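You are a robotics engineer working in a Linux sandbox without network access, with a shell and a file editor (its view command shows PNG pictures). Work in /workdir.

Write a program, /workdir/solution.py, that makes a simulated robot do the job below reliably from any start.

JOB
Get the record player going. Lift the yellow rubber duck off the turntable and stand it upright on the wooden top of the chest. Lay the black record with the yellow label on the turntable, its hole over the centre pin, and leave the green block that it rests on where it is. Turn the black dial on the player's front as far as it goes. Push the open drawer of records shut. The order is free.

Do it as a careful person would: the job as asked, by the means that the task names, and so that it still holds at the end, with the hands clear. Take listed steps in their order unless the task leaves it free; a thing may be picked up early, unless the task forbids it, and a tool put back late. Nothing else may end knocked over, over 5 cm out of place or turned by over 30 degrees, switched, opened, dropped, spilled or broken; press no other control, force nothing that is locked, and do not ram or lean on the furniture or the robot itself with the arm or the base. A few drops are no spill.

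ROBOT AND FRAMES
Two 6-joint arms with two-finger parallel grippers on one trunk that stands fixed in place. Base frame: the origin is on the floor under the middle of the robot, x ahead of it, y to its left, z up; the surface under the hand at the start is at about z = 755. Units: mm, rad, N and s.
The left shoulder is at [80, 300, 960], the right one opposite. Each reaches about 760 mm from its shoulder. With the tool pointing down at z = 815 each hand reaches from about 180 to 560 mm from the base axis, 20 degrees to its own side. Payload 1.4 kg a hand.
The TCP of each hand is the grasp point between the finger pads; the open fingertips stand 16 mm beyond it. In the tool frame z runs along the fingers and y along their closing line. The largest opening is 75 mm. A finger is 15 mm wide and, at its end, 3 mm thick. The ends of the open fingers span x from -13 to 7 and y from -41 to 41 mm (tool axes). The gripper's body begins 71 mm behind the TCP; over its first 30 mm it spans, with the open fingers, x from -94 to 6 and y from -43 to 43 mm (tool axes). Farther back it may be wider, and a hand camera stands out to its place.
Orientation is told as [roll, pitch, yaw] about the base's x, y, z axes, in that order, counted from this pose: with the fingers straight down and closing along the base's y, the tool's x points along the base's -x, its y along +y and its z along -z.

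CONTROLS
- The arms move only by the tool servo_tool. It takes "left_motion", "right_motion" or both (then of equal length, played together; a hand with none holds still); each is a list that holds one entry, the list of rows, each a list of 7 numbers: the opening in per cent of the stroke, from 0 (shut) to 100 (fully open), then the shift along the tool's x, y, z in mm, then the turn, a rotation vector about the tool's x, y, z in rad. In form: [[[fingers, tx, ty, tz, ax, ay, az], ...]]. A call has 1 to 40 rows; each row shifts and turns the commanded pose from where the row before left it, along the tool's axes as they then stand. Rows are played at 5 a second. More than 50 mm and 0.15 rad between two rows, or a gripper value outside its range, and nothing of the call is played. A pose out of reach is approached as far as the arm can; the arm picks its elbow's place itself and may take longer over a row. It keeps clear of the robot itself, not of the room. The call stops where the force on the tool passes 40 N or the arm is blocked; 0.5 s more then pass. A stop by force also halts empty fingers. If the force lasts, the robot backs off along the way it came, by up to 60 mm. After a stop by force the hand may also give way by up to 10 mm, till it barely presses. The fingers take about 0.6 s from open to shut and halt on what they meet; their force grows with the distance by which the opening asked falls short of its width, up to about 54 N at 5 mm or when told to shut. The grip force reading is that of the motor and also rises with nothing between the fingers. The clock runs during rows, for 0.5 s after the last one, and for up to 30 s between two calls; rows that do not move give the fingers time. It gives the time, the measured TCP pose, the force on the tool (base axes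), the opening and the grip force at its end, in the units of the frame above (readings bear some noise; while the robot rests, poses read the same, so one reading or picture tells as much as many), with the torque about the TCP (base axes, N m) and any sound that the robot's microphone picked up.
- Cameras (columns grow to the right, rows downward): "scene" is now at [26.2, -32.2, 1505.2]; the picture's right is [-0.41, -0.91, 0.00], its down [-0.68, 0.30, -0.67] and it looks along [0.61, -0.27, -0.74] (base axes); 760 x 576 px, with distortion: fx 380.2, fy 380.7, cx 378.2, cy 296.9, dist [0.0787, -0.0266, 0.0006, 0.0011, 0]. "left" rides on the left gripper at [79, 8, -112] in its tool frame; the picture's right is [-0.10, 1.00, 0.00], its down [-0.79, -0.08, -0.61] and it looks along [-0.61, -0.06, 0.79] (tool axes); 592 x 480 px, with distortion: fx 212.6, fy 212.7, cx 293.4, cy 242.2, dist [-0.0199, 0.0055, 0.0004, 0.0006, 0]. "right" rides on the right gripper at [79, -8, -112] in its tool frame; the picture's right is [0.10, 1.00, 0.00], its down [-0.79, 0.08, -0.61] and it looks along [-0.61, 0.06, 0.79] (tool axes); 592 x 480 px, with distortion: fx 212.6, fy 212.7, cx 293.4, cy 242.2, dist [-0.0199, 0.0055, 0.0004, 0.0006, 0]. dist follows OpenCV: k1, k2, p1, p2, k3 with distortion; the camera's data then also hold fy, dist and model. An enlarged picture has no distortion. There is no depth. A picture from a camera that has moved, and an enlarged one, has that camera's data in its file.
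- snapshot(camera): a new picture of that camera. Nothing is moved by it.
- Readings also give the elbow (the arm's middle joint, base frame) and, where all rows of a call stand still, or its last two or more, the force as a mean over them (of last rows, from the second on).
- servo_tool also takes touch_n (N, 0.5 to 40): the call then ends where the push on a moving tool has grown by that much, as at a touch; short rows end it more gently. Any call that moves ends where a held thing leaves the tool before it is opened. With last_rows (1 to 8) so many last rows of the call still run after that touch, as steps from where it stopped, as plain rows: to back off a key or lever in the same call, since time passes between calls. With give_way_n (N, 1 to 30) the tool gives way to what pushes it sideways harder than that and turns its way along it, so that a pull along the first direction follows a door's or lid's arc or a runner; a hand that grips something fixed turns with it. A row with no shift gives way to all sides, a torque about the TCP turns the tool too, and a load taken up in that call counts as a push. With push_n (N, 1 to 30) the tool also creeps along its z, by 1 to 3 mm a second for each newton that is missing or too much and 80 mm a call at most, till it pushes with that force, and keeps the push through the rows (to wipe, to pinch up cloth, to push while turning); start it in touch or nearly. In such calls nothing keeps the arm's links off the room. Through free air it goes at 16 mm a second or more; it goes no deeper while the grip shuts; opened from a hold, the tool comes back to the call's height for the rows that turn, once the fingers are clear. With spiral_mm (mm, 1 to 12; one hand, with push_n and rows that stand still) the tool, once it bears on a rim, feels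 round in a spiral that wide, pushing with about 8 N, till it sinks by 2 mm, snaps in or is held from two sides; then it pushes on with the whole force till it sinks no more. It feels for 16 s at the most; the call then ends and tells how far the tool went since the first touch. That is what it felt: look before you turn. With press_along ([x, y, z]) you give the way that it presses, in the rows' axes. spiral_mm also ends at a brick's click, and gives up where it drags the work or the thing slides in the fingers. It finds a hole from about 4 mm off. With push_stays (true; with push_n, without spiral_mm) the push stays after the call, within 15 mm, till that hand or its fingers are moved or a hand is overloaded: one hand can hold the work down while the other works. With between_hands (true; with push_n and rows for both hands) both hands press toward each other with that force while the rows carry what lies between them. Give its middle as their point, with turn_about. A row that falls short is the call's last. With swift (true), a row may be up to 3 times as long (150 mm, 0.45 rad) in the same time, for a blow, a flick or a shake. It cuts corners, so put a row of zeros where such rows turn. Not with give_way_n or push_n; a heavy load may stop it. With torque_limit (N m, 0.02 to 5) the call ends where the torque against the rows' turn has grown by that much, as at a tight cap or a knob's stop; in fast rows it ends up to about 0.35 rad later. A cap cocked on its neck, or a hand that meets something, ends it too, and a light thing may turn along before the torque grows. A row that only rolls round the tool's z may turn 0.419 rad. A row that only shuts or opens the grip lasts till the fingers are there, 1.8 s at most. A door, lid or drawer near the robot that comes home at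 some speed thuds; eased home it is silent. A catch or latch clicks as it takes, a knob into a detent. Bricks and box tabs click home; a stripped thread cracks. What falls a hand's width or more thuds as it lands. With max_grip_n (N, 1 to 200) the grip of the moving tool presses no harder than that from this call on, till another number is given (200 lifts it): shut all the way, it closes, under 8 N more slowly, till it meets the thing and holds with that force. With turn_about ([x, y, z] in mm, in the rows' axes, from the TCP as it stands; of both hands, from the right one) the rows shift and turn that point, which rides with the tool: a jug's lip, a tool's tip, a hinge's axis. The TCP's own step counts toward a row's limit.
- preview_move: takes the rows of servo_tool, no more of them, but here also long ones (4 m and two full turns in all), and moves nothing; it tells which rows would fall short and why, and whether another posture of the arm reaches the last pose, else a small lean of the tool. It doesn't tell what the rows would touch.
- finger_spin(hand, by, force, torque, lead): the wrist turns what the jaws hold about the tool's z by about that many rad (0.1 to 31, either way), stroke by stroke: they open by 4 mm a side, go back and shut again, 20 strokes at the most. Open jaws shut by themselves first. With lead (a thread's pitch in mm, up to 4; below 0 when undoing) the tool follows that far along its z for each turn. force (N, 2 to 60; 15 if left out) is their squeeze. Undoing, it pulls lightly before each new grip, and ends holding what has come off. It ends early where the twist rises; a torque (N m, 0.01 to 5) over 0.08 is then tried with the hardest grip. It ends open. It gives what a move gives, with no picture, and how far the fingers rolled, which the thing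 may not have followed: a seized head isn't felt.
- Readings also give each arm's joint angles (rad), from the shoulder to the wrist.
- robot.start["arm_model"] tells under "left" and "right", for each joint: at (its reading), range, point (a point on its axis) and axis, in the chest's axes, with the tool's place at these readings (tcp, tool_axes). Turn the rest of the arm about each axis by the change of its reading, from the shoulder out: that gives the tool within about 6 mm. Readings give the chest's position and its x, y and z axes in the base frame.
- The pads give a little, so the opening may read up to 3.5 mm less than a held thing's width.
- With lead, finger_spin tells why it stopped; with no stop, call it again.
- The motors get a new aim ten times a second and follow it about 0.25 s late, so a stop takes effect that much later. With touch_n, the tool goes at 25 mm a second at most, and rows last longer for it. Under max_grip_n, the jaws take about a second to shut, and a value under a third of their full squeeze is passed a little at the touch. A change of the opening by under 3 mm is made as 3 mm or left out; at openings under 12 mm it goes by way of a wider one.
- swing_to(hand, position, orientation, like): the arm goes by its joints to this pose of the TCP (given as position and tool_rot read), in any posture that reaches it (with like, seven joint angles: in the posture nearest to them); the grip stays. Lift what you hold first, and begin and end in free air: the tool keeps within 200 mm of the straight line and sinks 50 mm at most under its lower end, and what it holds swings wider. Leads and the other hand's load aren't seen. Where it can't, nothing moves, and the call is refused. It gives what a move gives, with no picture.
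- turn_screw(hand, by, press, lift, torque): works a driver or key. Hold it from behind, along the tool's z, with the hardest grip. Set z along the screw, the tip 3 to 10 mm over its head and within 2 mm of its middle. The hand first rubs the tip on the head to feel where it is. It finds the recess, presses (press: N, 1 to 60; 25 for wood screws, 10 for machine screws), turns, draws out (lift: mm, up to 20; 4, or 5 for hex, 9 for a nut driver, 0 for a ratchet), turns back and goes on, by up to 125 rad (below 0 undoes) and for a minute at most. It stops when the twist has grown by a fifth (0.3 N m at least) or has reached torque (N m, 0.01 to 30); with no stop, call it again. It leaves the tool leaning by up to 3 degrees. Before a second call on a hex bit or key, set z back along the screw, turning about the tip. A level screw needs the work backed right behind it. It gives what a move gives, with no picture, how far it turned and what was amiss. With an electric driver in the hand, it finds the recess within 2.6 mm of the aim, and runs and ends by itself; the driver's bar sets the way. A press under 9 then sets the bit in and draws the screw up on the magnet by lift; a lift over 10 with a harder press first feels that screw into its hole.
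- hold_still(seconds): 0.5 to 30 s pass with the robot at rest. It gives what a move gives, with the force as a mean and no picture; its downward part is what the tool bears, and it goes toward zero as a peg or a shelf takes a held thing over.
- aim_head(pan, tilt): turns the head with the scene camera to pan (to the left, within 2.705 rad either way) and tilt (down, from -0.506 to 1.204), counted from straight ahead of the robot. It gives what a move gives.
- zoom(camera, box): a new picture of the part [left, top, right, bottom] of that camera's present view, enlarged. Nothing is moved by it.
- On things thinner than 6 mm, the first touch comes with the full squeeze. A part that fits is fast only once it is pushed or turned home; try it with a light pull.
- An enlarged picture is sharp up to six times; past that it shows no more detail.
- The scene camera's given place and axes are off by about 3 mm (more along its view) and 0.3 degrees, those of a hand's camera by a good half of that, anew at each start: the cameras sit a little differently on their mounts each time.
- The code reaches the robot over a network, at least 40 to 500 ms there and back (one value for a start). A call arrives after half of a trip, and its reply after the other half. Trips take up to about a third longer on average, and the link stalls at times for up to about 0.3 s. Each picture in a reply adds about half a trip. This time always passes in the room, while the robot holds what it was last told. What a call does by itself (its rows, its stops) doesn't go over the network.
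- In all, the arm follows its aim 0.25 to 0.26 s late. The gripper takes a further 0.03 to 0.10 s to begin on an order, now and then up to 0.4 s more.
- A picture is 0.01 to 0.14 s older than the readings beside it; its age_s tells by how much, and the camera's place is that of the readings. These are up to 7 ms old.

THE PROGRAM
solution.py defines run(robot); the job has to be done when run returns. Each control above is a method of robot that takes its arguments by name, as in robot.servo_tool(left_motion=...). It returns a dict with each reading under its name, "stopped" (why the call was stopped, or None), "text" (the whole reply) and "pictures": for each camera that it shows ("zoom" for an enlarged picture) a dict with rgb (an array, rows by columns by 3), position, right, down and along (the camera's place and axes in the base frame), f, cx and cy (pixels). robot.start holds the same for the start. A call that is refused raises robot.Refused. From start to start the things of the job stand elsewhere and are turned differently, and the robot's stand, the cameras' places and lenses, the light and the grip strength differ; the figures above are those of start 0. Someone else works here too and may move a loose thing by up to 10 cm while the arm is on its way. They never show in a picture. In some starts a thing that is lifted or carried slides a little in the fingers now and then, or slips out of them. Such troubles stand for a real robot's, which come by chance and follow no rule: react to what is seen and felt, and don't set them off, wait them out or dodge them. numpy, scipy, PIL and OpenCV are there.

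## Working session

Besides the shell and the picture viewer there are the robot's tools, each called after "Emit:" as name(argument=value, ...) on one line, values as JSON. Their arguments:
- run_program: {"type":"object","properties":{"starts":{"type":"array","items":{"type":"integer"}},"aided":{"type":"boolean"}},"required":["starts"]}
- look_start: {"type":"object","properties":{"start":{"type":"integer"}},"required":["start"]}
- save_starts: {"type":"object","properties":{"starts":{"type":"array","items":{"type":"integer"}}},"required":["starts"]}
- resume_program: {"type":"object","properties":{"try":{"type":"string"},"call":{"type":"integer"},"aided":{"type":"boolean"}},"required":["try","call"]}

Start 0 reads:
time_s: 0.0
left_position: [398.0, 303.2, 885.5]
left_tool_rot: [0.007, -0.005, 0.0]
left_contact_force: [0.2, 1.2, -0.3]
left_torque: [0.02, -0.01, 0.02]
left_width: 75.0
left_grasp_force: 0.1
left_joint angles: [-0.005, 0.464, 0.0, 1.627, 1.044, 1.578, -0.005]
left_elbow: [198.1, 300.9, 1196.1]
right_position: [393.2, -302.9, 884.6]
right_tool_rot: [-0.005, 0.014, 0.0]
right_contact_force: [0.5, 0.4, 0.7]
right_torque: [0.02, 0.01, 0.01]
right_width: 75.0
right_grasp_force: 0.1
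right_joint angles: [-0.005, 0.468, 0.0, 1.632, 1.058, 1.576, -0.005]
right_elbow: [198.9, -300.9, 1195.9]
chest position: [0.0, -0.0, 960.0]
chest axes: [[1.0, 0.0, 0.0], [0.0, 1.0, 0.0], [0.0, 0.0, 1.0]]
head pan, tilt: [-0.419, 0.833]
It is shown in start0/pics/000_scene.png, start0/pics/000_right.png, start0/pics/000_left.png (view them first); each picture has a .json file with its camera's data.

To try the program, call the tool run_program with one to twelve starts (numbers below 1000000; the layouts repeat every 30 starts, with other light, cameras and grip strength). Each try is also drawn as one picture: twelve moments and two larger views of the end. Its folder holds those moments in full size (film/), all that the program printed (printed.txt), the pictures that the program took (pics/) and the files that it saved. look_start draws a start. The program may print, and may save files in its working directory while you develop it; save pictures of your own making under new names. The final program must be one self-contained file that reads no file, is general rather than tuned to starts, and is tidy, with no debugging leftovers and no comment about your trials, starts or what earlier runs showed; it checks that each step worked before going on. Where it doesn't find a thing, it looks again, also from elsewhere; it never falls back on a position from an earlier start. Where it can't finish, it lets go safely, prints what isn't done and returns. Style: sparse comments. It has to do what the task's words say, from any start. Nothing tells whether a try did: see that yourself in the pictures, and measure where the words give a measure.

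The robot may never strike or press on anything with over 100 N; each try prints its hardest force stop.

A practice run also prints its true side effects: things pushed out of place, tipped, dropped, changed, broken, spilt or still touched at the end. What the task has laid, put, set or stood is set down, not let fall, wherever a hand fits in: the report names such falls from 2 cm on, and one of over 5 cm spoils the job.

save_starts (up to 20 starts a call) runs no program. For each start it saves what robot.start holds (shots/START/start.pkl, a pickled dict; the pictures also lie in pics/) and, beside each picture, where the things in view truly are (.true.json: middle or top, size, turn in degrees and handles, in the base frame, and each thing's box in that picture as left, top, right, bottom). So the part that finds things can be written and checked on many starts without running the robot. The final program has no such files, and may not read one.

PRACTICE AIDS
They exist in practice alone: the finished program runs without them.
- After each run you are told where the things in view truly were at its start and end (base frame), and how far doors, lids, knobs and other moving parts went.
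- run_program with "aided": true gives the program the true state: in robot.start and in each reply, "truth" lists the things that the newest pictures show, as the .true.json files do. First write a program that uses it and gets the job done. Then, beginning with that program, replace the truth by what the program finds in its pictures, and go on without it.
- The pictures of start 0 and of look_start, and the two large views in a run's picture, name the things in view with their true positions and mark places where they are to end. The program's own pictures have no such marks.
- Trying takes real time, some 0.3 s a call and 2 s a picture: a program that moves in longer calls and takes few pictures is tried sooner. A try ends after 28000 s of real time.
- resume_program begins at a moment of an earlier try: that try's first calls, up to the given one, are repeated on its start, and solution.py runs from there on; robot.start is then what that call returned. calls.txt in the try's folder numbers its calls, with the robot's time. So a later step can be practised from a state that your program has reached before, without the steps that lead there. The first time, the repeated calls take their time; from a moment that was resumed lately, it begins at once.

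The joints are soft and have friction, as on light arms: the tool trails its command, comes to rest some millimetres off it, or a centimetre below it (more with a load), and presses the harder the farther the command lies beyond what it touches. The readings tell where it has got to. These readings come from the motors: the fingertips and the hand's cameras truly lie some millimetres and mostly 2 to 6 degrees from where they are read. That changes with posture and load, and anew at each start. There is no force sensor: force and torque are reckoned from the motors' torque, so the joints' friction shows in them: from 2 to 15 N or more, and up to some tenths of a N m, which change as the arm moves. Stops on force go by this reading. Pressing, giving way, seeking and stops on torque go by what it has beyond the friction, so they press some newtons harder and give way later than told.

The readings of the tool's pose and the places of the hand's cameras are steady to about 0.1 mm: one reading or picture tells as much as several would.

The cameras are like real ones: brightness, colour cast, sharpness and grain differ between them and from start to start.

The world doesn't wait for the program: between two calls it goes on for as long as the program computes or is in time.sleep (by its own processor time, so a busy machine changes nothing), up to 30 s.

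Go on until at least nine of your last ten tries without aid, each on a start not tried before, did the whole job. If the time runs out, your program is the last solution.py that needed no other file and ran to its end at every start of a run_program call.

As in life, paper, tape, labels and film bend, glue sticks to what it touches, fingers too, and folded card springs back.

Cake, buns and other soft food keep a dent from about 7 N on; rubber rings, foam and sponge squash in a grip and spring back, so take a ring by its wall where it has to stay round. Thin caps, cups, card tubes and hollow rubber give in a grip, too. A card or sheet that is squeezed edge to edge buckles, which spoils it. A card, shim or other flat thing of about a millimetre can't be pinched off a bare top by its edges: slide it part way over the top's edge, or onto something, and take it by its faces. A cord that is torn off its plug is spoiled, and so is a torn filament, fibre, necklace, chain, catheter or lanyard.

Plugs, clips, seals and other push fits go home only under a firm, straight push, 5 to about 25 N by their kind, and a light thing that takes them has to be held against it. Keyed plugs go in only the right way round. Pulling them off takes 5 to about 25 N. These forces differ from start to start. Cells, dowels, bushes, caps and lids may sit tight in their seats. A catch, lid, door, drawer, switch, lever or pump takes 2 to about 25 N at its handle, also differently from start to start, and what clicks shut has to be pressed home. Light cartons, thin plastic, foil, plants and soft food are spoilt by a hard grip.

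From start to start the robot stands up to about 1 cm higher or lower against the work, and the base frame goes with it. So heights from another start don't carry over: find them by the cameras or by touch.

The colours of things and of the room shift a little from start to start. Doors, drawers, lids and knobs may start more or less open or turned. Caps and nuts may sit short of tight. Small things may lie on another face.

```bash
cd /workdir; ls -laR . | head -50; cat start0/pics/*.json; nproc; free -g; python3 -c "import cv2, scipy, numpy; print(cv2.__version__, scipy.__version__, numpy.__version__)"; pip list 2>/dev/null
```

```text
.:
total 16
drwxr-xr-x  4 agent agent 4096 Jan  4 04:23 .
drwxr-xr-x 22 root  root  4096 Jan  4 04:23 ..
drwxr-xr-x  2 agent agent 4096 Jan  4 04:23 pics
drwxr-xr-x  3 agent agent 4096 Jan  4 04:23 start0

./pics:
total 8
drwxr-xr-x 2 agent agent 4096 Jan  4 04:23 .
drwxr-xr-x 4 agent agent 4096 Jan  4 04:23 ..

./start0:
total 12
drwxr-xr-x 3 agent agent 4096 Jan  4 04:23 .
drwxr-xr-x 4 agent agent 4096 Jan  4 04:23 ..
drwxr-xr-x 2 agent agent 4096 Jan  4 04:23 pics

./start0/pics:
total 1384
drwxr-xr-x 2 agent agent   4096 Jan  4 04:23 .
drwxr-xr-x 3 agent agent   4096 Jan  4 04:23 ..
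-rw-r--r-- 1 agent agent    272 Jan  1  1970 000_left.json
-rw-r--r-- 1 agent agent 383424 Jan  1  1970 000_left.png
-rw-r--r-- 1 agent agent    274 Jan  1  1970 000_right.json
-rw-r--r-- 1 agent agent 407081 Jan  1  1970 000_right.png
-rw-r--r-- 1 agent agent    272 Jan  1  1970 000_scene.json
-rw-r--r-- 1 agent agent 601082 Jan  1  1970 000_scene.png
{"position": [317.5, 310.4, 997.1], "right": [0.0973, 0.9952, 0.0071], "down": [0.7833, -0.081, 0.6164], "along": [0.614, -0.0544, -0.7875], "f": 212.6, "cx": 293.4, "cy": 242.2, "fy": 212.7, "dist": [-0.0199, 0.0055, 0.0004, 0.0006, 0], "model": "radial", "age_s": 0.048}{"position": [315.4, -310.5, 997.7], "right": [-0.0973, 0.9952, -0.0041], "down": [0.7959, 0.0803, 0.6001], "along": [0.5976, 0.0551, -0.7999], "f": 212.6, "cx": 293.4, "cy": 242.2, "fy": 212.7, "dist": [-0.0199, 0.0055, 0.0004, 0.0006, 0], "model": "radial", "age_s": 0.04}{"position": [26.2, -32.2, 1505.2], "right": [-0.4072, -0.9133, 0.0], "down": [-0.6757, 0.3013, -0.6727], "along": [0.6144, -0.274, -0.7399], "f": 380.2, "cx": 378.2, "cy": 296.9, "fy": 380.7, "dist": [0.0787, -0.0266, 0.0006, 0.0011, 0], "model": "radial", "age_s": 0.04}2
               total        used        free      shared  buff/cache   available
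Mem:               3           0           3           0           0           3
Swap:              0           0           0
4.12.0 1.16.1 2.3.5
```

View /workdir/start0/pics/000_scene.png

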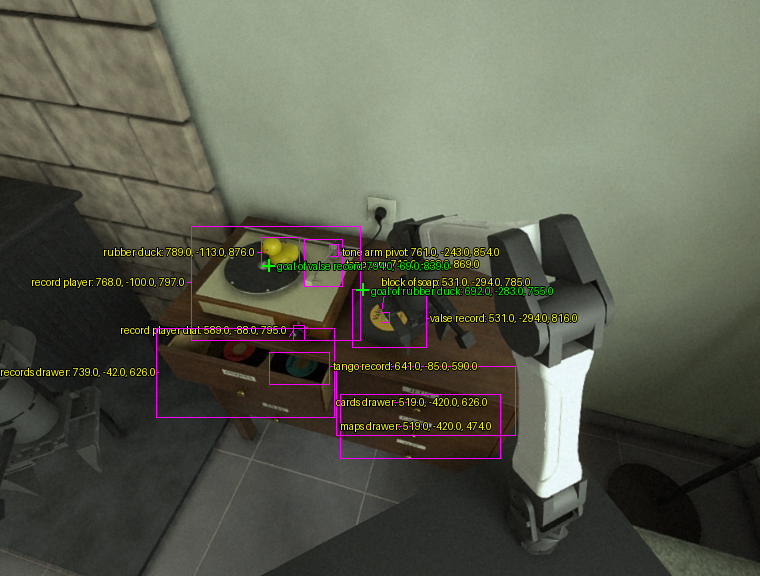

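View /workdir/start0/pics/000_right.png

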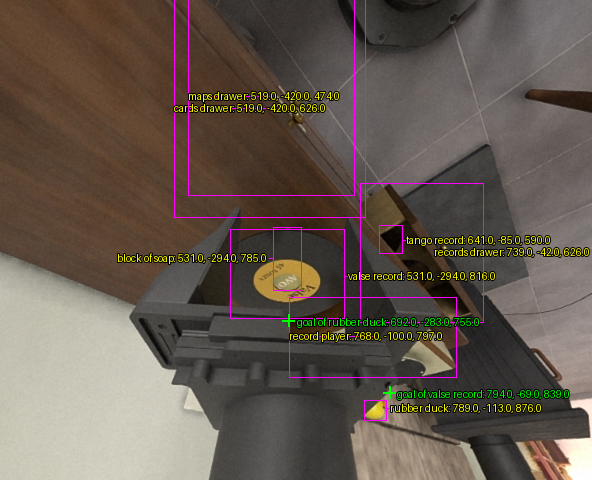

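View /workdir/start0/pics/000_left.png

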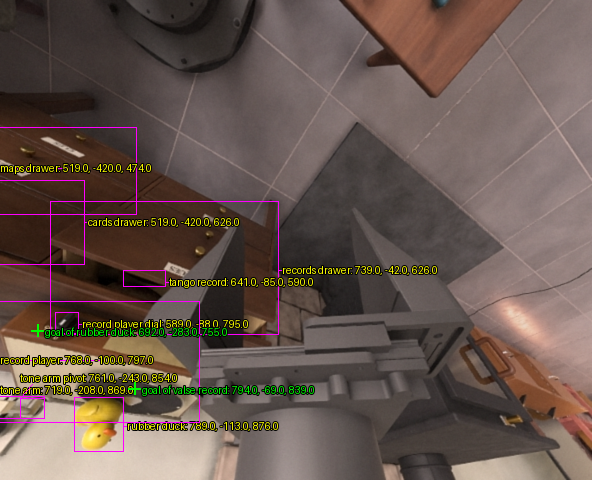

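Emit:
save_starts(starts=[0,1,2,3,4,5,6,7,8,9,10,11,12,13,14,15,16,17,18,19])

```text
shots/0: start.pkl, pics/000_scene.true.json, pics/000_right.true.json, pics/000_left.true.json
shots/1: start.pkl, pics/000_scene.true.json, pics/000_right.true.json, pics/000_left.true.json
shots/2: start.pkl, pics/000_scene.true.json, pics/000_right.true.json, pics/000_left.true.json
shots/3: start.pkl, pics/000_scene.true.json, pics/000_right.true.json, pics/000_left.true.json
shots/4: start.pkl, pics/000_scene.true.json, pics/000_right.true.json, pics/000_left.true.json
shots/5: start.pkl, pics/000_scene.true.json, pics/000_right.true.json, pics/000_left.true.json
shots/6: start.pkl, pics/000_scene.true.json, pics/000_right.true.json, pics/000_left.true.json
shots/7: start.pkl, pics/000_scene.true.json, pics/000_right.true.json, pics/000_left.true.json
shots/8: start.pkl, pics/000_scene.true.json, pics/000_right.true.json, pics/000_left.true.json
shots/9: start.pkl, pics/000_scene.true.json, pics/000_right.true.json, pics/000_left.true.json
shots/10: start.pkl, pics/000_scene.true.json, pics/000_right.true.json, pics/000_left.true.json
shots/11: start.pkl, pics/000_scene.true.json, pics/000_right.true.json, pics/000_left.true.json
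shots/12: start.pkl, pics/000_scene.true.json, pics/000_right.true.json, pics/000_left.true.json
shots/13: start.pkl, pics/000_scene.true.json, pics/000_right.true.json, pics/000_left.true.json
shots/14: start.pkl, pics/000_scene.true.json, pics/000_right.true.json, pics/000_left.true.json
shots/15: start.pkl, pics/000_scene.true.json, pics/000_right.true.json, pics/000_left.true.json
shots/16: start.pkl, pics/000_scene.true.json, pics/000_right.true.json, pics/000_left.true.json
shots/17: start.pkl, pics/000_scene.true.json, pics/000_right.true.json, pics/000_left.true.json
shots/18: start.pkl, pics/000_scene.true.json, pics/000_right.true.json, pics/000_left.true.json
start 19: the simulator could not run this start; take another
```

```bash
cd /workdir; ls -R shots/0; cat shots/0/pics/000_scene.true.json; python3 -c "
import pickle,pprint
s=pickle.load(open('shots/0/start.pkl','rb'))
for k,v in s.items():
    if k=='pictures':
        for c,p in v.items(): print(c,{a:(b.shape if a=='rgb' else b) for a,b in p.items()})
    else: print(k, ':', v)
"
```

```text
shots/0:
pics
start.pkl

shots/0/pics:
000_left.json
000_left.png
000_left.true.json
000_right.json
000_right.png
000_right.true.json
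000_scene.json
000_scene.png
000_scene.true.json
{"time_s": 0.0, "things": [{"name": "rubber duck", "centre": [789.0, -113.0, 876.0], "size": [86.0, 68.0, 75.0], "yaw": 90.0, "tilt": 0, "foot_top_z": [839.0, 914.0], "box": [261, 237, 299, 266]}, {"name": "music chest top", "top": [692.0, -283.0, 755.0], "size": [876.0, 420.0], "yaw": -129.0}, {"name": "valse record", "centre": [531.0, -294.0, 816.0], "size": [175.0, 175.0, 2.0], "yaw": -39.0, "tilt": 0, "foot_top_z": [815.0, 817.0], "box": [352, 289, 426, 347]}, {"name": "turntable", "top": [794.0, -69.0, 839.0], "size": [180.0, 180.0], "yaw": -129.0}, {"name": "record player dial", "centre": [589.0, -88.0, 795.0], "handles": [[583.0, -84.0, 795.0]], "moves": "turns", "axis": [0.77, -0.63, 0.0], "pivot": [597.0, -95.0, 795.0], "now": 0.0, "shut_open": [0.0, 60.0], "box": [293, 325, 304, 340]}, {"name": "records drawer", "centre": [739.0, -42.0, 626.0], "handles": [[591.0, 79.0, 630.0]], "moves": "slides", "axis": [-0.77, 0.63, 0.0], "now": 70.0, "shut_open": [0.0, 299.0], "box": [156, 328, 334, 417]}, {"name": "block of soap", "centre": [531.0, -294.0, 785.0], "size": [65.0, 65.0, 60.0], "yaw": -39.0, "tilt": 0, "foot_top_z": [755.0, 815.0], "box": [381, 312, 389, 322]}, {"name": "cards drawer", "centre": [519.0, -420.0, 626.0], "handles": [[371.0, -299.0, 630.0]], "moves": "slides", "axis": [-0.77, 0.63, 0.0], "now": 0.0, "shut_open": [0.0, 299.0], "box": [336, 366, 515, 435]}, {"name": "tone arm", "centre": [719.0, -208.0, 869.0], "handles": [[682.0, -177.0, 880.0]], "moves": "turns", "axis": [-0.63, -0.77, 0.0], "pivot": [761.0, -243.0, 859.0], "now": -13.6, "shut_open": [-14.0, 0.0], "box": [304, 239, 342, 286]}, {"name": "tone arm pivot", "centre": [761.0, -243.0, 854.0], "handles": [[761.0, -243.0, 859.0]], "moves":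 "turns", "axis": [0.0, 0.0, -1.0], "pivot": [761.0, -243.0, 845.0], "now": 0.0, "shut_open": [0.0, 36.0], "box": [329, 244, 338, 256]}, {"name": "record player", "centre": [768.0, -100.0, 797.0], "size": [340.0, 270.0, 85.0], "yaw": -129.0, "tilt": 0, "foot_top_z": [755.0, 840.0], "box": [191, 226, 360, 340]}, {"name": "tango record", "centre": [641.0, -85.0, 590.0], "size": [175.0, 175.0, 2.0], "yaw": -31.0, "tilt": 0, "foot_top_z": [589.0, 591.0], "box": [269, 352, 329, 384]}, {"name": "maps drawer", "centre": [519.0, -420.0, 474.0], "handles": [[371.0, -299.0, 478.0]], "moves": "slides", "axis": [-0.77, 0.63, 0.0], "now": 0.0, "shut_open": [0.0, 299.0], "box": [340, 394, 500, 458]}]}stopped : None
text : time_s: 0.0
left_position: [398.0, 303.2, 885.5]
left_tool_rot: [0.007, -0.005, 0.0]
left_contact_force: [0.2, 1.2, -0.3]
left_torque: [0.02, -0.01, 0.02]
left_width: 75.0
left_grasp_force: 0.1
left_joint angles: [-0.005, 0.464, 0.0, 1.627, 1.044, 1.578, -0.005]
left_elbow: [198.1, 300.9, 1196.1]
right_position: [393.2, -302.9, 884.6]
right_tool_rot: [-0.005, 0.014, 0.0]
right_contact_force: [0.5, 0.4, 0.7]
right_torque: [0.02, 0.01, 0.01]
right_width: 75.0
right_grasp_force: 0.1
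right_joint angles: [-0.005, 0.468, 0.0, 1.632, 1.058, 1.576, -0.005]
right_elbow: [198.9, -300.9, 1195.9]
chest position: [0.0, -0.0, 960.0]
chest axes: [[1.0, 0.0, 0.0], [0.0, 1.0, 0.0], [0.0, 0.0, 1.0]]
head pan, tilt: [-0.419, 0.833]
time_s : 0.0
left_position : [398.0, 303.2, 885.5]
left_tool_rot : [0.007, -0.005, 0.0]
left_contact_force : [0.2, 1.2, -0.3]
left_torque : [0.02, -0.01, 0.02]
left_width : 75.0
left_grasp_force : 0.1
left_joint angles : [-0.005, 0.464, 0.0, 1.627, 1.044, 1.578, -0.005]
left_elbow : [198.1, 300.9, 1196.1]
right_position : [393.2, -302.9, 884.6]
right_tool_rot : [-0.005, 0.014, 0.0]
right_contact_force : [0.5, 0.4, 0.7]
right_torque : [0.02, 0.01, 0.01]
right_width : 75.0
right_grasp_force : 0.1
right_joint angles : [-0.005, 0.468, 0.0, 1.632, 1.058, 1.576, -0.005]
right_elbow : [198.9, -300.9, 1195.9]
chest position : [0.0, -0.0, 960.0]
chest axes : [[1.0, 0.0, 0.0], [0.0, 1.0, 0.0], [0.0, 0.0, 1.0]]
head pan, tilt : [-0.419, 0.833]
scene {'position': array([  26.2,  -32.2, 1505.2]), 'right': array([-0.4072, -0.9133,  0.    ]), 'down': array([-0.6757,  0.3013, -0.6727]), 'along': array([ 0.6144, -0.274 , -0.7399]), 'f': 380.2, 'cx': 378.2, 'cy': 296.9, 'fy': 380.7, 'dist': array([ 0.0787, -0.0266,  0.0006,  0.0011,  0.    ]), 'model': 'radial', 'age_s': 0.04, 'rgb': (576, 760, 3)}
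right {'position': array([ 315.4, -310.5,  997.7]), 'right': array([-0.0973,  0.9952, -0.0041]), 'down': array([0.7959, 0.0803, 0.6001]), 'along': array([ 0.5976,  0.0551, -0.7999]), 'f': 212.6, 'cx': 293.4, 'cy': 242.2, 'fy': 212.7, 'dist': array([-0.0199,  0.0055,  0.0004,  0.0006,  0.    ]), 'model': 'radial', 'age_s': 0.04, 'rgb': (480, 592, 3)}
left {'position': array([317.5, 310.4, 997.1]), 'right': array([0.0973, 0.9952, 0.0071]), 'down': array([ 0.7833, -0.081 ,  0.6164]), 'along': array([ 0.614 , -0.0544, -0.7875]), 'f': 212.6, 'cx': 293.4, 'cy': 242.2, 'fy': 212.7, 'dist': array([-0.0199,  0.0055,  0.0004,  0.0006,  0.    ]), 'model': 'radial', 'age_s': 0.048, 'rgb': (480, 592, 3)}
arm_model : {'left': {'at': [-0.00541, 0.46478, 0.0, 1.62717, 1.04388, 1.5776, -0.00471], 'range': [[-2.58309, 3.01942], [-1.53589, 2.05949], [0.0, 0.0], [0.03491, 3.05433], [-1.53589, 1.53589], [0.03491, 3.10669], [-2.05949, 2.05949]], 'point': [[60.0, 300.0, -40.9], [80.0, 300.1, 0.0], [80.0, 300.1, 0.0], [198.3, 300.7, 236.0], [440.7, 302.0, 166.0], [480.6, 302.2, 92.3], [441.3, 302.3, 56.7]], 'axis': [[0.0, 0.0, -1.0], [-0.0053, 1.0, 0.0], [0.0, 0.0, 0.0], [-0.0053, 1.0, 0.0], [-0.0053, 1.0, 0.0], [1.0, 0.0053, 0.0058], [-0.0057, -0.0068, 1.0]], 'slides': [False, False, False, False, False, False, False], 'tcp': [398.1, 303.1, -74.5], 'tool_axes': [[-1.0, -0.0007, -0.0057], [-0.0007, 1.0, 0.0068], [0.0057, 0.0068, -1.0]]}, 'right': {'at': [-0.00541, 0.46688, 0.0, 1.63171, 1.05784, 1.57586, -0.00559], 'range': [[-2.58309, 3.01942], [-1.53589, 2.05949], [0.0, 0.0], [0.03491, 3.05433], [-1.53589, 1.53589], [0.03491, 3.10669], [-2.05949, 2.05949]], 'point': [[60.0, -300.0, -40.9], [80.0, -300.1, 0.0], [80.0, -300.1, 0.0], [198.8, -300.7, 235.7], [440.7, -302.0, 164.2], [479.1, -302.3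, 89.6], [439.1, -302.2, 54.9]], 'axis': [[0.0, 0.0, 1.0], [0.0054, 1.0, 0.0], [0.0, 0.0, 0.0], [0.0054, 1.0, 0.0], [0.0054, 1.0, 0.0], [-0.9999, 0.0054, 0.0148], [-0.0148, -0.0051, -0.9999]], 'slides': [False, False, False, False, False, False, False], 'tcp': [393.1, -302.9, -75.4], 'tool_axes': [[-0.9999, -0.0001, 0.0148], [-0.0002, 1.0, -0.0051], [-0.0148, -0.0051, -0.9999]]}}
```

Emit:
save_starts(starts=[20,21,22,23,24,25,26,27,28,29,49])

```text
shots/20: start.pkl, pics/000_scene.true.json, pics/000_right.true.json, pics/000_left.true.json
shots/21: start.pkl, pics/000_scene.true.json, pics/000_right.true.json, pics/000_left.true.json
shots/22: start.pkl, pics/000_scene.true.json, pics/000_right.true.json, pics/000_left.true.json
shots/23: start.pkl, pics/000_scene.true.json, pics/000_right.true.json, pics/000_left.true.json
shots/24: start.pkl, pics/000_scene.true.json, pics/000_right.true.json, pics/000_left.true.json
shots/25: start.pkl, pics/000_scene.true.json, pics/000_right.true.json, pics/000_left.true.json
shots/26: start.pkl, pics/000_scene.true.json, pics/000_right.true.json, pics/000_left.true.json
shots/27: start.pkl, pics/000_scene.true.json, pics/000_right.true.json, pics/000_left.true.json
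shots/28: start.pkl, pics/000_scene.true.json, pics/000_right.true.json, pics/000_left.true.json
shots/29: start.pkl, pics/000_scene.true.json, pics/000_right.true.json, pics/000_left.true.json
start 49: the simulator could not run this start; take another
```

```bash
cd /workdir; mkdir -p dev; cat > dev/table.py <<'E'
import json,pickle,os,numpy as np
ss=sorted(int(x) for x in os.listdir('shots'))
for s in ss:
    T={}
    for c in ('left','right','scene'):
        for t in json.load(open(f'shots/{s}/pics/000_{c}.true.json'))['things']: T[t['name']]=t
    st=pickle.load(open(f'shots/{s}/start.pkl','rb'))
    g=lambda n,k: T.get(n,{}).get(k)
    print(s,'head',st['head pan, tilt'],'L',st['left_position'],'R',st['right_position'])
    print('   chest',g('music chest top','top'),g('music chest top','size'),g('music chest top','yaw'),'player',g('record player','centre'),g('record player','size'),g('record player','yaw'),'tt',g('turntable','top'),g('turntable','size'))
    print('   duck',g('rubber duck','centre'),g('rubber duck','size'),g('rubber duck','yaw'),g('rubber duck','tilt'),'rec',g('valse record','centre'),g('valse record','size'),'soap',g('block of soap','centre'),g('block of soap','size'),g('block of soap','yaw'))
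    print('   dial',g('record player dial','handles'),g('record player dial','now'),g('record player dial','shut_open'),'drawer',g('records drawer','handles'),g('records drawer','now'), [n for n in T if n not in ('rubber duck','music chest top','valse record','turntable','record player dial','records drawer','block of soap','tone arm','tone arm pivot','record player')])
E
python3 dev/table.py
```

```text
0 head [-0.419, 0.833] L [398.0, 303.2, 885.5] R [393.2, -302.9, 884.6]
   chest [692.0, -283.0, 755.0] [876.0, 420.0] -129.0 player [768.0, -100.0, 797.0] [340.0, 270.0, 85.0] -129.0 tt [794.0, -69.0, 839.0] [180.0, 180.0]
   duck [789.0, -113.0, 876.0] [86.0, 68.0, 75.0] 90.0 0 rec [531.0, -294.0, 816.0] [175.0, 175.0, 2.0] soap [531.0, -294.0, 785.0] [65.0, 65.0, 60.0] -39.0
   dial [[583.0, -84.0, 795.0]] 0.0 [0.0, 60.0] drawer [[591.0, 79.0, 630.0]] 70.0 ['cards drawer', 'tango record', 'maps drawer']
1 head [-0.255, 1.049] L [396.6, 301.3, 885.3] R [396.8, -302.6, 884.5]
   chest [634.0, -245.0, 752.0] [876.0, 420.0] -134.0 player [726.0, -68.0, 794.0] [340.0, 270.0, 85.0] -134.0 tt None None
   duck [726.0, -78.0, 874.0] [86.0, 68.0, 75.0] -13.0 0 rec [473.0, -241.0, 813.0] [175.0, 175.0, 2.0] soap [473.0, -241.0, 782.0] [65.0, 65.0, 60.0] -44.0
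   dial [[543.0, -36.0, 792.0]] 0.0 [0.0, 60.0] drawer [[565.0, 125.0, 628.0]] 70.0 ['cards drawer', 'record player cord', 'record player plug', 'maps drawer', 'tango record']
2 head [-0.935, 1.005] L [397.1, 302.3, 884.5] R [188.7, -626.7, 889.4]
   chest [283.0, -642.0, 760.0] [876.0, 420.0] -175.0 player [466.0, -566.0, 802.0] [340.0, 270.0, 85.0] -175.0 tt None None
   duck [534.0, -541.0, 882.0] [86.0, 68.0, 75.0] -135.0 2 rec [162.0, -535.0, 820.0] [175.0, 175.0, 2.0] soap [162.0, -535.0, 789.0] [65.0, 65.0, 60.0] -85.0
   dial [[347.0, -424.0, 799.0]] 0.0 [0.0, 60.0] drawer [[469.0, -314.0, 635.0]] 70.0 ['record player cord', 'record player plug', 'cards drawer', 'tango record', 'candle snuffer']
3 head [-0.419, 0.918] L [397.0, 300.7, 885.3] R [397.4, -300.5, 884.2]
   chest [649.0, -214.0, 759.0] [876.0, 420.0] -132.0 player [735.0, -35.0, 802.0] [340.0, 270.0, 85.0] -132.0 tt [762.0, -5.0, 843.0] [180.0, 180.0]
   duck [720.0, -21.0, 881.0] [86.0, 68.0, 75.0] 114.0 0 rec [488.0, -216.0, 820.0] [175.0, 175.0, 2.0] soap [488.0, -216.0, 789.0] [65.0, 65.0, 60.0] -42.0
   dial [[551.0, -9.0, 799.0]] 0.0 [0.0, 60.0] drawer [[567.0, 154.0, 635.0]] 70.0 ['cards drawer', 'record player cord', 'record player plug', 'maps drawer']
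4 head [-0.276, 0.876] L [246.2, 116.4, 1032.5] R [247.6, -117.8, 1034.0]
   chest [646.0, -246.0, 750.0] [876.0, 420.0] -132.0 player None None None tt None None
   duck [710.0, -20.0, 872.0] [86.0, 68.0, 75.0] -133.0 0 rec [485.0, -248.0, 811.0] [175.0, 175.0, 2.0] soap [485.0, -248.0, 780.0] [65.0, 65.0, 60.0] -42.0
   dial [[547.0, -41.0, 790.0]] 0.0 [0.0, 60.0] drawer [[563.0, 122.0, 626.0]] 70.0 []
5 head [-1.134, 0.956] L [305.4, 300.1, 1033.5] R [157.6, -540.5, 1033.4]
   chest [381.0, -651.0, 751.0] [876.0, 420.0] -176.0 player None None None tt [606.0, -575.0, 835.0] [180.0, 180.0]
   duck [612.0, -632.0, 873.0] [86.0, 68.0, 75.0] -100.0 0 rec [262.0, -542.0, 812.0] [175.0, 175.0, 2.0] soap [262.0, -542.0, 781.0] [65.0, 65.0, 60.0] -86.0
   dial [[449.0, -434.0, 791.0]] 0.0 [0.0, 60.0] drawer [[573.0, -327.0, 627.0]] 70.0 ['cards drawer', 'record player plug']
6 head [-0.616, 1.15] L [397.8, 303.1, 885.9] R [397.5, -303.2, 885.0]
   chest [640.0, -248.0, 753.0] [876.0, 420.0] -132.0 player [723.0, -68.0, 795.0] [340.0, 270.0, 85.0] -132.0 tt None None
   duck [725.0, -4.0, 875.0] [86.0, 68.0, 75.0] 122.0 2 rec [478.0, -252.0, 814.0] [175.0, 175.0, 2.0] soap [478.0, -252.0, 783.0] [65.0, 65.0, 60.0] -42.0
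   dial [[539.0, -45.0, 793.0]] 0.0 [0.0, 60.0] drawer [[553.0, 118.0, 629.0]] 70.0 ['cards drawer', 'record player cord', 'record player plug', 'maps drawer', 'tango record']
7 head [-0.218, 1.035] L [399.7, 303.2, 884.5] R [397.2, -299.9, 883.4]
   chest [631.0, -258.0, 763.0] [876.0, 420.0] -135.0 player [726.0, -84.0, 805.0] [340.0, 270.0, 85.0] -135.0 tt None None
   duck [721.0, -74.0, 885.0] [86.0, 68.0, 75.0] 160.0 1 rec [470.0, -251.0, 824.0] [175.0, 175.0, 2.0] soap [470.0, -251.0, 793.0] [65.0, 65.0, 60.0] -45.0
   dial [[544.0, -48.0, 803.0]] 0.0 [0.0, 60.0] drawer [[569.0, 113.0, 639.0]] 70.0 ['cards drawer', 'record player cord', 'record player plug', 'maps drawer', 'tango record']
8 head [-0.358, 0.916] L [306.3, 300.1, 1032.3] R [284.4, -175.4, 1033.2]
   chest [633.0, -265.0, 750.0] [876.0, 420.0] -132.0 player None None None tt None None
   duck [708.0, -84.0, 872.0] [86.0, 68.0, 75.0] 108.0 0 rec [472.0, -269.0, 811.0] [175.0, 175.0, 2.0] soap [472.0, -269.0, 780.0] [65.0, 65.0, 60.0] -42.0
   dial [[532.0, -61.0, 790.0]] 0.0 [0.0, 60.0] drawer [[547.0, 101.0, 626.0]] 70.0 []
9 head [-0.356, 0.988] L [399.5, 302.4, 891.5] R [400.8, -302.7, 889.2]
   chest [646.0, -286.0, 758.0] [876.0, 420.0] -129.0 player [721.0, -103.0, 800.0] [340.0, 270.0, 85.0] -129.0 tt None None
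   duck [791.0, -38.0, 879.0] [86.0, 68.0, 75.0] -37.0 0 rec [485.0, -297.0, 819.0] [175.0, 175.0, 2.0] soap [485.0, -297.0, 788.0] [65.0, 65.0, 60.0] -39.0
   dial [[536.0, -87.0, 798.0]] 0.0 [0.0, 60.0] drawer [[544.0, 76.0, 633.0]] 70.0 ['cards drawer', 'record player cord', 'tango record', 'record player plug', 'maps drawer']
10 head [0.15, 0.867] L [398.1, 302.0, 885.5] R [398.2, -299.6, 884.3]
   chest [687.0, -111.0, 763.0] [876.0, 420.0] -84.0 player [608.0, 72.0, 806.0] [340.0, 270.0, 85.0] -84.0 tt None None
   duck [567.0, 104.0, 885.0] [86.0, 68.0, 75.0] 138.0 1 rec [581.0, -233.0, 824.0] [175.0, 175.0, 2.0] soap [581.0, -233.0, 793.0] [65.0, 65.0, 60.0] 6.0
   dial [[468.0, -49.0, 803.0]] 0.0 [0.0, 60.0] drawer [[356.0, 71.0, 639.0]] 70.0 ['gavotte record', 'cards drawer', 'tango record']
11 head [-0.309, 1.007] L [396.9, 298.2, 885.4] R [397.1, -299.9, 884.1]
   chest [555.0, -223.0, 758.0] [876.0, 420.0] -141.0 player [667.0, -59.0, 800.0] [340.0, 270.0, 85.0] -141.0 tt None None
   duck [673.0, -74.0, 879.0] [86.0, 68.0, 75.0] 22.0 0 rec [395.0, -199.0, 819.0] [175.0, 175.0, 2.0] soap [395.0, -199.0, 788.0] [65.0, 65.0, 60.0] -51.0
   dial [[490.0, -5.0, 798.0]] 0.0 [0.0, 60.0] drawer [[531.0, 153.0, 633.0]] 70.0 ['cards drawer', 'record player plug', 'record player cord', 'maps drawer', 'java record']
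12 head [-0.356, 0.915] L [398.0, 303.2, 884.9] R [399.1, -302.8, 884.4]
   chest [648.0, -270.0, 765.0] [876.0, 420.0] -131.0 player [728.0, -88.0, 807.0] [340.0, 270.0, 85.0] -131.0 tt None None
   duck [772.0, -92.0, 887.0] [86.0, 68.0, 75.0] -95.0 2 rec [487.0, -277.0, 826.0] [175.0, 175.0, 2.0] soap [487.0, -277.0, 795.0] [65.0, 65.0, 60.0] -41.0
   dial [[543.0, -68.0, 805.0]] 0.0 [0.0, 60.0] drawer [[555.0, 95.0, 640.0]] 70.0 ['cards drawer', 'record player cord', 'maps drawer', 'tango record', 'record player plug']
13 head [-0.304, 0.866] L [396.5, 299.7, 885.4] R [396.8, -302.9, 884.4]
   chest [648.0, -291.0, 756.0] [876.0, 420.0] -132.0 player [732.0, -111.0, 798.0] [340.0, 270.0, 85.0] -132.0 tt None None
   duck [784.0, -55.0, 878.0] [86.0, 68.0, 75.0] -134.0 0 rec [487.0, -294.0, 817.0] [175.0, 175.0, 2.0] soap [487.0, -294.0, 786.0] [65.0, 65.0, 60.0] -42.0
   dial [[548.0, -87.0, 796.0]] 0.0 [0.0, 60.0] drawer [[563.0, 75.0, 632.0]] 70.0 ['cards drawer', 'record player cord', 'tango record', 'record player plug', 'maps drawer']
14 head [-0.382, 0.923] L [398.0, 300.2, 890.6] R [393.8, -302.7, 884.4]
   chest None None None player [697.0, -158.0, 802.0] [340.0, 270.0, 85.0] -136.0 tt None None
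   duck [761.0, -158.0, 881.0] [86.0, 68.0, 75.0] -177.0 0 rec [440.0, -324.0, 820.0] [175.0, 175.0, 2.0] soap [440.0, -324.0, 789.0] [65.0, 65.0, 60.0] -46.0
   dial [[515.0, -121.0, 799.0]] 0.0 [0.0, 60.0] drawer [[541.0, 40.0, 635.0]] 70.0 ['cards drawer', 'record player cord', 'tango record', 'java record', 'maps drawer']
15 head [-1.206, 0.888] L [394.8, 300.2, 885.9] R [188.2, -626.8, 890.0]
   chest [282.0, -658.0, 755.0] [876.0, 420.0] -174.0 player [465.0, -581.0, 797.0] [340.0, 270.0, 85.0] -174.0 tt None None
   duck [542.0, -570.0, 877.0] [86.0, 68.0, 75.0] 65.0 1 rec [161.0, -551.0, 816.0] [175.0, 175.0, 2.0] soap [161.0, -551.0, 785.0] [65.0, 65.0, 60.0] -84.0
   dial [[346.0, -439.0, 795.0]] 0.0 [0.0, 60.0] drawer [[467.0, -329.0, 630.0]] 70.0 ['record player cord', 'record player plug', 'cards drawer', 'tango record', 'candle snuffer']
16 head [-0.634, 1.009] L [397.5, 299.9, 886.7] R [393.7, -299.6, 884.9]
   chest None None None player [720.0, -184.0, 799.0] [340.0, 270.0, 85.0] -141.0 tt None None
   duck [728.0, -205.0, 879.0] [86.0, 68.0, 75.0] -39.0 0 rec [448.0, -325.0, 818.0] [175.0, 175.0, 2.0] soap [448.0, -325.0, 787.0] [65.0, 65.0, 60.0] -51.0
   dial [[542.0, -130.0, 797.0]] 0.0 [0.0, 60.0] drawer [[584.0, 28.0, 633.0]] 70.0 ['cards drawer', 'tango record', 'record player plug', 'maps drawer', 'java record']
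17 head [-0.134, 0.901] L [397.5, 302.6, 885.7] R [397.8, -303.0, 884.6]
   chest [682.0, -243.0, 757.0] [876.0, 420.0] -130.0 player [761.0, -61.0, 799.0] [340.0, 270.0, 85.0] -130.0 tt [787.0, -30.0, 841.0] [180.0, 180.0]
   duck [753.0, -29.0, 879.0] [86.0, 68.0, 75.0] 56.0 2 rec [521.0, -250.0, 818.0] [175.0, 175.0, 2.0] soap [521.0, -250.0, 787.0] [65.0, 65.0, 60.0] -40.0
   dial [[576.0, -41.0, 797.0]] 0.0 [0.0, 60.0] drawer [[587.0, 122.0, 633.0]] 70.0 ['cards drawer', 'maps drawer', 'record player cord']
18 head [-1.049, 0.929] L [305.9, 301.8, 1033.1] R [159.8, -540.9, 1033.7]
   chest [251.0, -638.0, 750.0] [876.0, 420.0] -174.0 player [434.0, -560.0, 792.0] [340.0, 270.0, 85.0] -174.0 tt None None
   duck [485.0, -597.0, 872.0] [86.0, 68.0, 75.0] -129.0 0 rec [129.0, -533.0, 811.0] [175.0, 175.0, 2.0] soap [129.0, -533.0, 780.0] [65.0, 65.0, 60.0] -84.0
   dial [[313.0, -419.0, 790.0]] 0.0 [0.0, 60.0] drawer [[433.0, -308.0, 626.0]] 70.0 ['record player plug', 'record player cord', 'cards drawer']
20 head [-0.703, 0.84] L [397.9, 300.2, 885.1] R [393.6, -302.6, 884.6]
   chest [652.0, -320.0, 766.0] [876.0, 420.0] -132.0 player [737.0, -141.0, 808.0] [340.0, 270.0, 85.0] -132.0 tt None None
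   duck [709.0, -110.0, 887.0] [86.0, 68.0, 75.0] 50.0 0 rec [491.0, -322.0, 827.0] [175.0, 175.0, 2.0] soap [491.0, -322.0, 796.0] [65.0, 65.0, 60.0] -42.0
   dial [[554.0, -115.0, 806.0]] 0.0 [0.0, 60.0] drawer [[570.0, 47.0, 641.0]] 70.0 ['cards drawer', 'tango record', 'record player cord', 'maps drawer', 'record player plug']
21 head [-1.271, 0.796] L [397.6, 300.1, 885.3] R [188.3, -622.1, 885.3]
   chest [321.0, -667.0, 766.0] [876.0, 420.0] -174.0 player [504.0, -589.0, 808.0] [340.0, 270.0, 85.0] -174.0 tt None None
   duck [560.0, -553.0, 888.0] [86.0, 68.0, 75.0] -4.0 2 rec [199.0, -562.0, 827.0] [175.0, 175.0, 2.0] soap [199.0, -562.0, 796.0] [65.0, 65.0, 60.0] -84.0
   dial [[383.0, -448.0, 806.0]] 0.0 [0.0, 60.0] drawer [[503.0, -337.0, 642.0]] 70.0 ['cards drawer', 'record player cord', 'record player plug', 'tango record', 'maps drawer']
22 head [-0.281, 1.058] L [395.4, 297.5, 886.7] R [397.9, -299.2, 884.5]
   chest [639.0, -277.0, 759.0] [876.0, 420.0] -136.0 player [736.0, -104.0, 802.0] [340.0, 270.0, 85.0] -136.0 tt None None
   duck [736.0, -123.0, 881.0] [86.0, 68.0, 75.0] 138.0 0 rec [478.0, -267.0, 820.0] [175.0, 175.0, 2.0] soap [478.0, -267.0, 789.0] [65.0, 65.0, 60.0] -46.0
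   dial [[555.0, -65.0, 799.0]] 0.0 [0.0, 60.0] drawer [[582.0, 96.0, 635.0]] 70.0 ['cards drawer', 'record player cord', 'record player plug', 'maps drawer', 'tango record']
23 head [-0.461, 1.002] L [397.2, 300.7, 885.4] R [396.9, -299.5, 884.6]
   chest [621.0, -285.0, 752.0] [876.0, 420.0] -134.0 player [712.0, -109.0, 794.0] [340.0, 270.0, 85.0] -134.0 tt None None
   duck [719.0, -113.0, 873.0] [86.0, 68.0, 75.0] 127.0 0 rec [460.0, -282.0, 812.0] [175.0, 175.0, 2.0] soap [460.0, -282.0, 781.0] [65.0, 65.0, 60.0] -44.0
   dial [[529.0, -77.0, 791.0]] 0.0 [0.0, 60.0] drawer [[551.0, 85.0, 627.0]] 70.0 ['cards drawer', 'record player cord', 'tango record', 'maps drawer', 'java record']
24 head [-0.429, 0.965] L [397.5, 300.7, 885.4] R [397.4, -301.1, 884.7]
   chest None None None player [722.0, -255.0, 798.0] [340.0, 270.0, 85.0] -141.0 tt None None
   duck [730.0, -187.0, 878.0] [86.0, 68.0, 75.0] 48.0 0 rec [451.0, -395.0, 817.0] [175.0, 175.0, 2.0] soap [451.0, -395.0, 786.0] [65.0, 65.0, 60.0] -51.0
   dial [[545.0, -201.0, 796.0]] 0.0 [0.0, 60.0] drawer [[586.0, -43.0, 632.0]] 70.0 ['cards drawer', 'tango record', 'record player cord', 'java record', 'record player plug']
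25 head [-0.318, 0.791] L [397.4, 302.5, 886.3] R [397.9, -302.6, 884.6]
   chest [631.0, -261.0, 767.0] [876.0, 420.0] -129.0 player [706.0, -77.0, 809.0] [340.0, 270.0, 85.0] -129.0 tt None None
   duck [719.0, -94.0, 889.0] [86.0, 68.0, 75.0] -120.0 0 rec [470.0, -271.0, 828.0] [175.0, 175.0, 2.0] soap [470.0, -271.0, 797.0] [65.0, 65.0, 60.0] -39.0
   dial [[521.0, -62.0, 807.0]] 0.0 [0.0, 60.0] drawer [[529.0, 102.0, 643.0]] 70.0 ['cards drawer', 'record player cord', 'record player plug', 'tango record', 'maps drawer']
26 head [-0.581, 1.023] L [397.0, 302.5, 885.1] R [394.1, -300.0, 884.2]
   chest None None None player [702.0, -156.0, 796.0] [340.0, 270.0, 85.0] -134.0 tt None None
   duck [711.0, -88.0, 876.0] [86.0, 68.0, 75.0] 101.0 0 rec [452.0, -332.0, 815.0] [175.0, 175.0, 2.0] soap [452.0, -332.0, 784.0] [65.0, 65.0, 60.0] -44.0
   dial [[519.0, -127.0, 794.0]] 0.0 [0.0, 60.0] drawer [[539.0, 35.0, 630.0]] 70.0 ['cards drawer', 'tango record', 'record player plug', 'java record', 'maps drawer']
27 head [-1.108, 0.852] L [396.8, 301.5, 884.7] R [188.6, -627.3, 889.8]
   chest [323.0, -678.0, 761.0] [876.0, 420.0] -173.0 player [505.0, -598.0, 803.0] [340.0, 270.0, 85.0] -173.0 tt None None
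   duck [580.0, -579.0, 883.0] [86.0, 68.0, 75.0] -31.0 2 rec [200.0, -575.0, 821.0] [175.0, 175.0, 2.0] soap [200.0, -575.0, 790.0] [65.0, 65.0, 60.0] -83.0
   dial [[382.0, -459.0, 800.0]] 0.0 [0.0, 60.0] drawer [[500.0, -346.0, 636.0]] 70.0 ['cards drawer', 'record player cord', 'record player plug', 'tango record', 'maps drawer']
28 head [-0.578, 0.967] L [393.0, 303.0, 890.6] R [397.0, -302.0, 884.5]
   chest [631.0, -254.0, 752.0] [876.0, 420.0] -134.0 player [722.0, -77.0, 795.0] [340.0, 270.0, 85.0] -134.0 tt None None
   duck [749.0, -84.0, 874.0] [86.0, 68.0, 75.0] -16.0 1 rec [470.0, -250.0, 813.0] [175.0, 175.0, 2.0] soap [470.0, -250.0, 782.0] [65.0, 65.0, 60.0] -44.0
   dial [[539.0, -46.0, 792.0]] 0.0 [0.0, 60.0] drawer [[560.0, 116.0, 628.0]] 70.0 ['cards drawer', 'record player cord', 'record player plug', 'maps drawer', 'tango record']
29 head [-1.222, 0.906] L [305.2, 299.8, 1033.0] R [156.5, -539.6, 1031.0]
   chest [256.0, -710.0, 751.0] [876.0, 420.0] -178.0 player [444.0, -647.0, 793.0] [340.0, 270.0, 85.0] -178.0 tt None None
   duck [463.0, -604.0, 872.0] [86.0, 68.0, 75.0] 96.0 0 rec [143.0, -595.0, 811.0] [175.0, 175.0, 2.0] soap [143.0, -595.0, 780.0] [65.0, 65.0, 60.0] -88.0
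   dial [[335.0, -497.0, 790.0]] 0.0 [0.0, 60.0] drawer [[463.0, -395.0, 626.0]] 70.0 ['record player plug', 'record player cord', 'cards drawer']
```

```bash
cd /workdir; cat > dev/mont.py <<'E'
import pickle,os,numpy as np,cv2
ss=sorted(int(x) for x in os.listdir('shots'))
for k in range(0,len(ss),6):
    ims=[]
    for s in ss[k:k+6]:
        st=pickle.load(open(f'shots/{s}/start.pkl','rb'))
        im=st['pictures']['scene']['rgb'][:,:,::-1].copy()
        im=cv2.resize(im,(660,500))
        cv2.putText(im,str(s),(10,30),0,1,(0,0,255),2)
        ims.append(im)
    while len(ims)<6: ims.append(ims[0]*0)
    cv2.imwrite(f'dev/m{k//6}.jpg',np.vstack([np.hstack(ims[:3]),np.hstack(ims[3:])]))
E
python3 dev/mont.py
```

```text
(no output)
```

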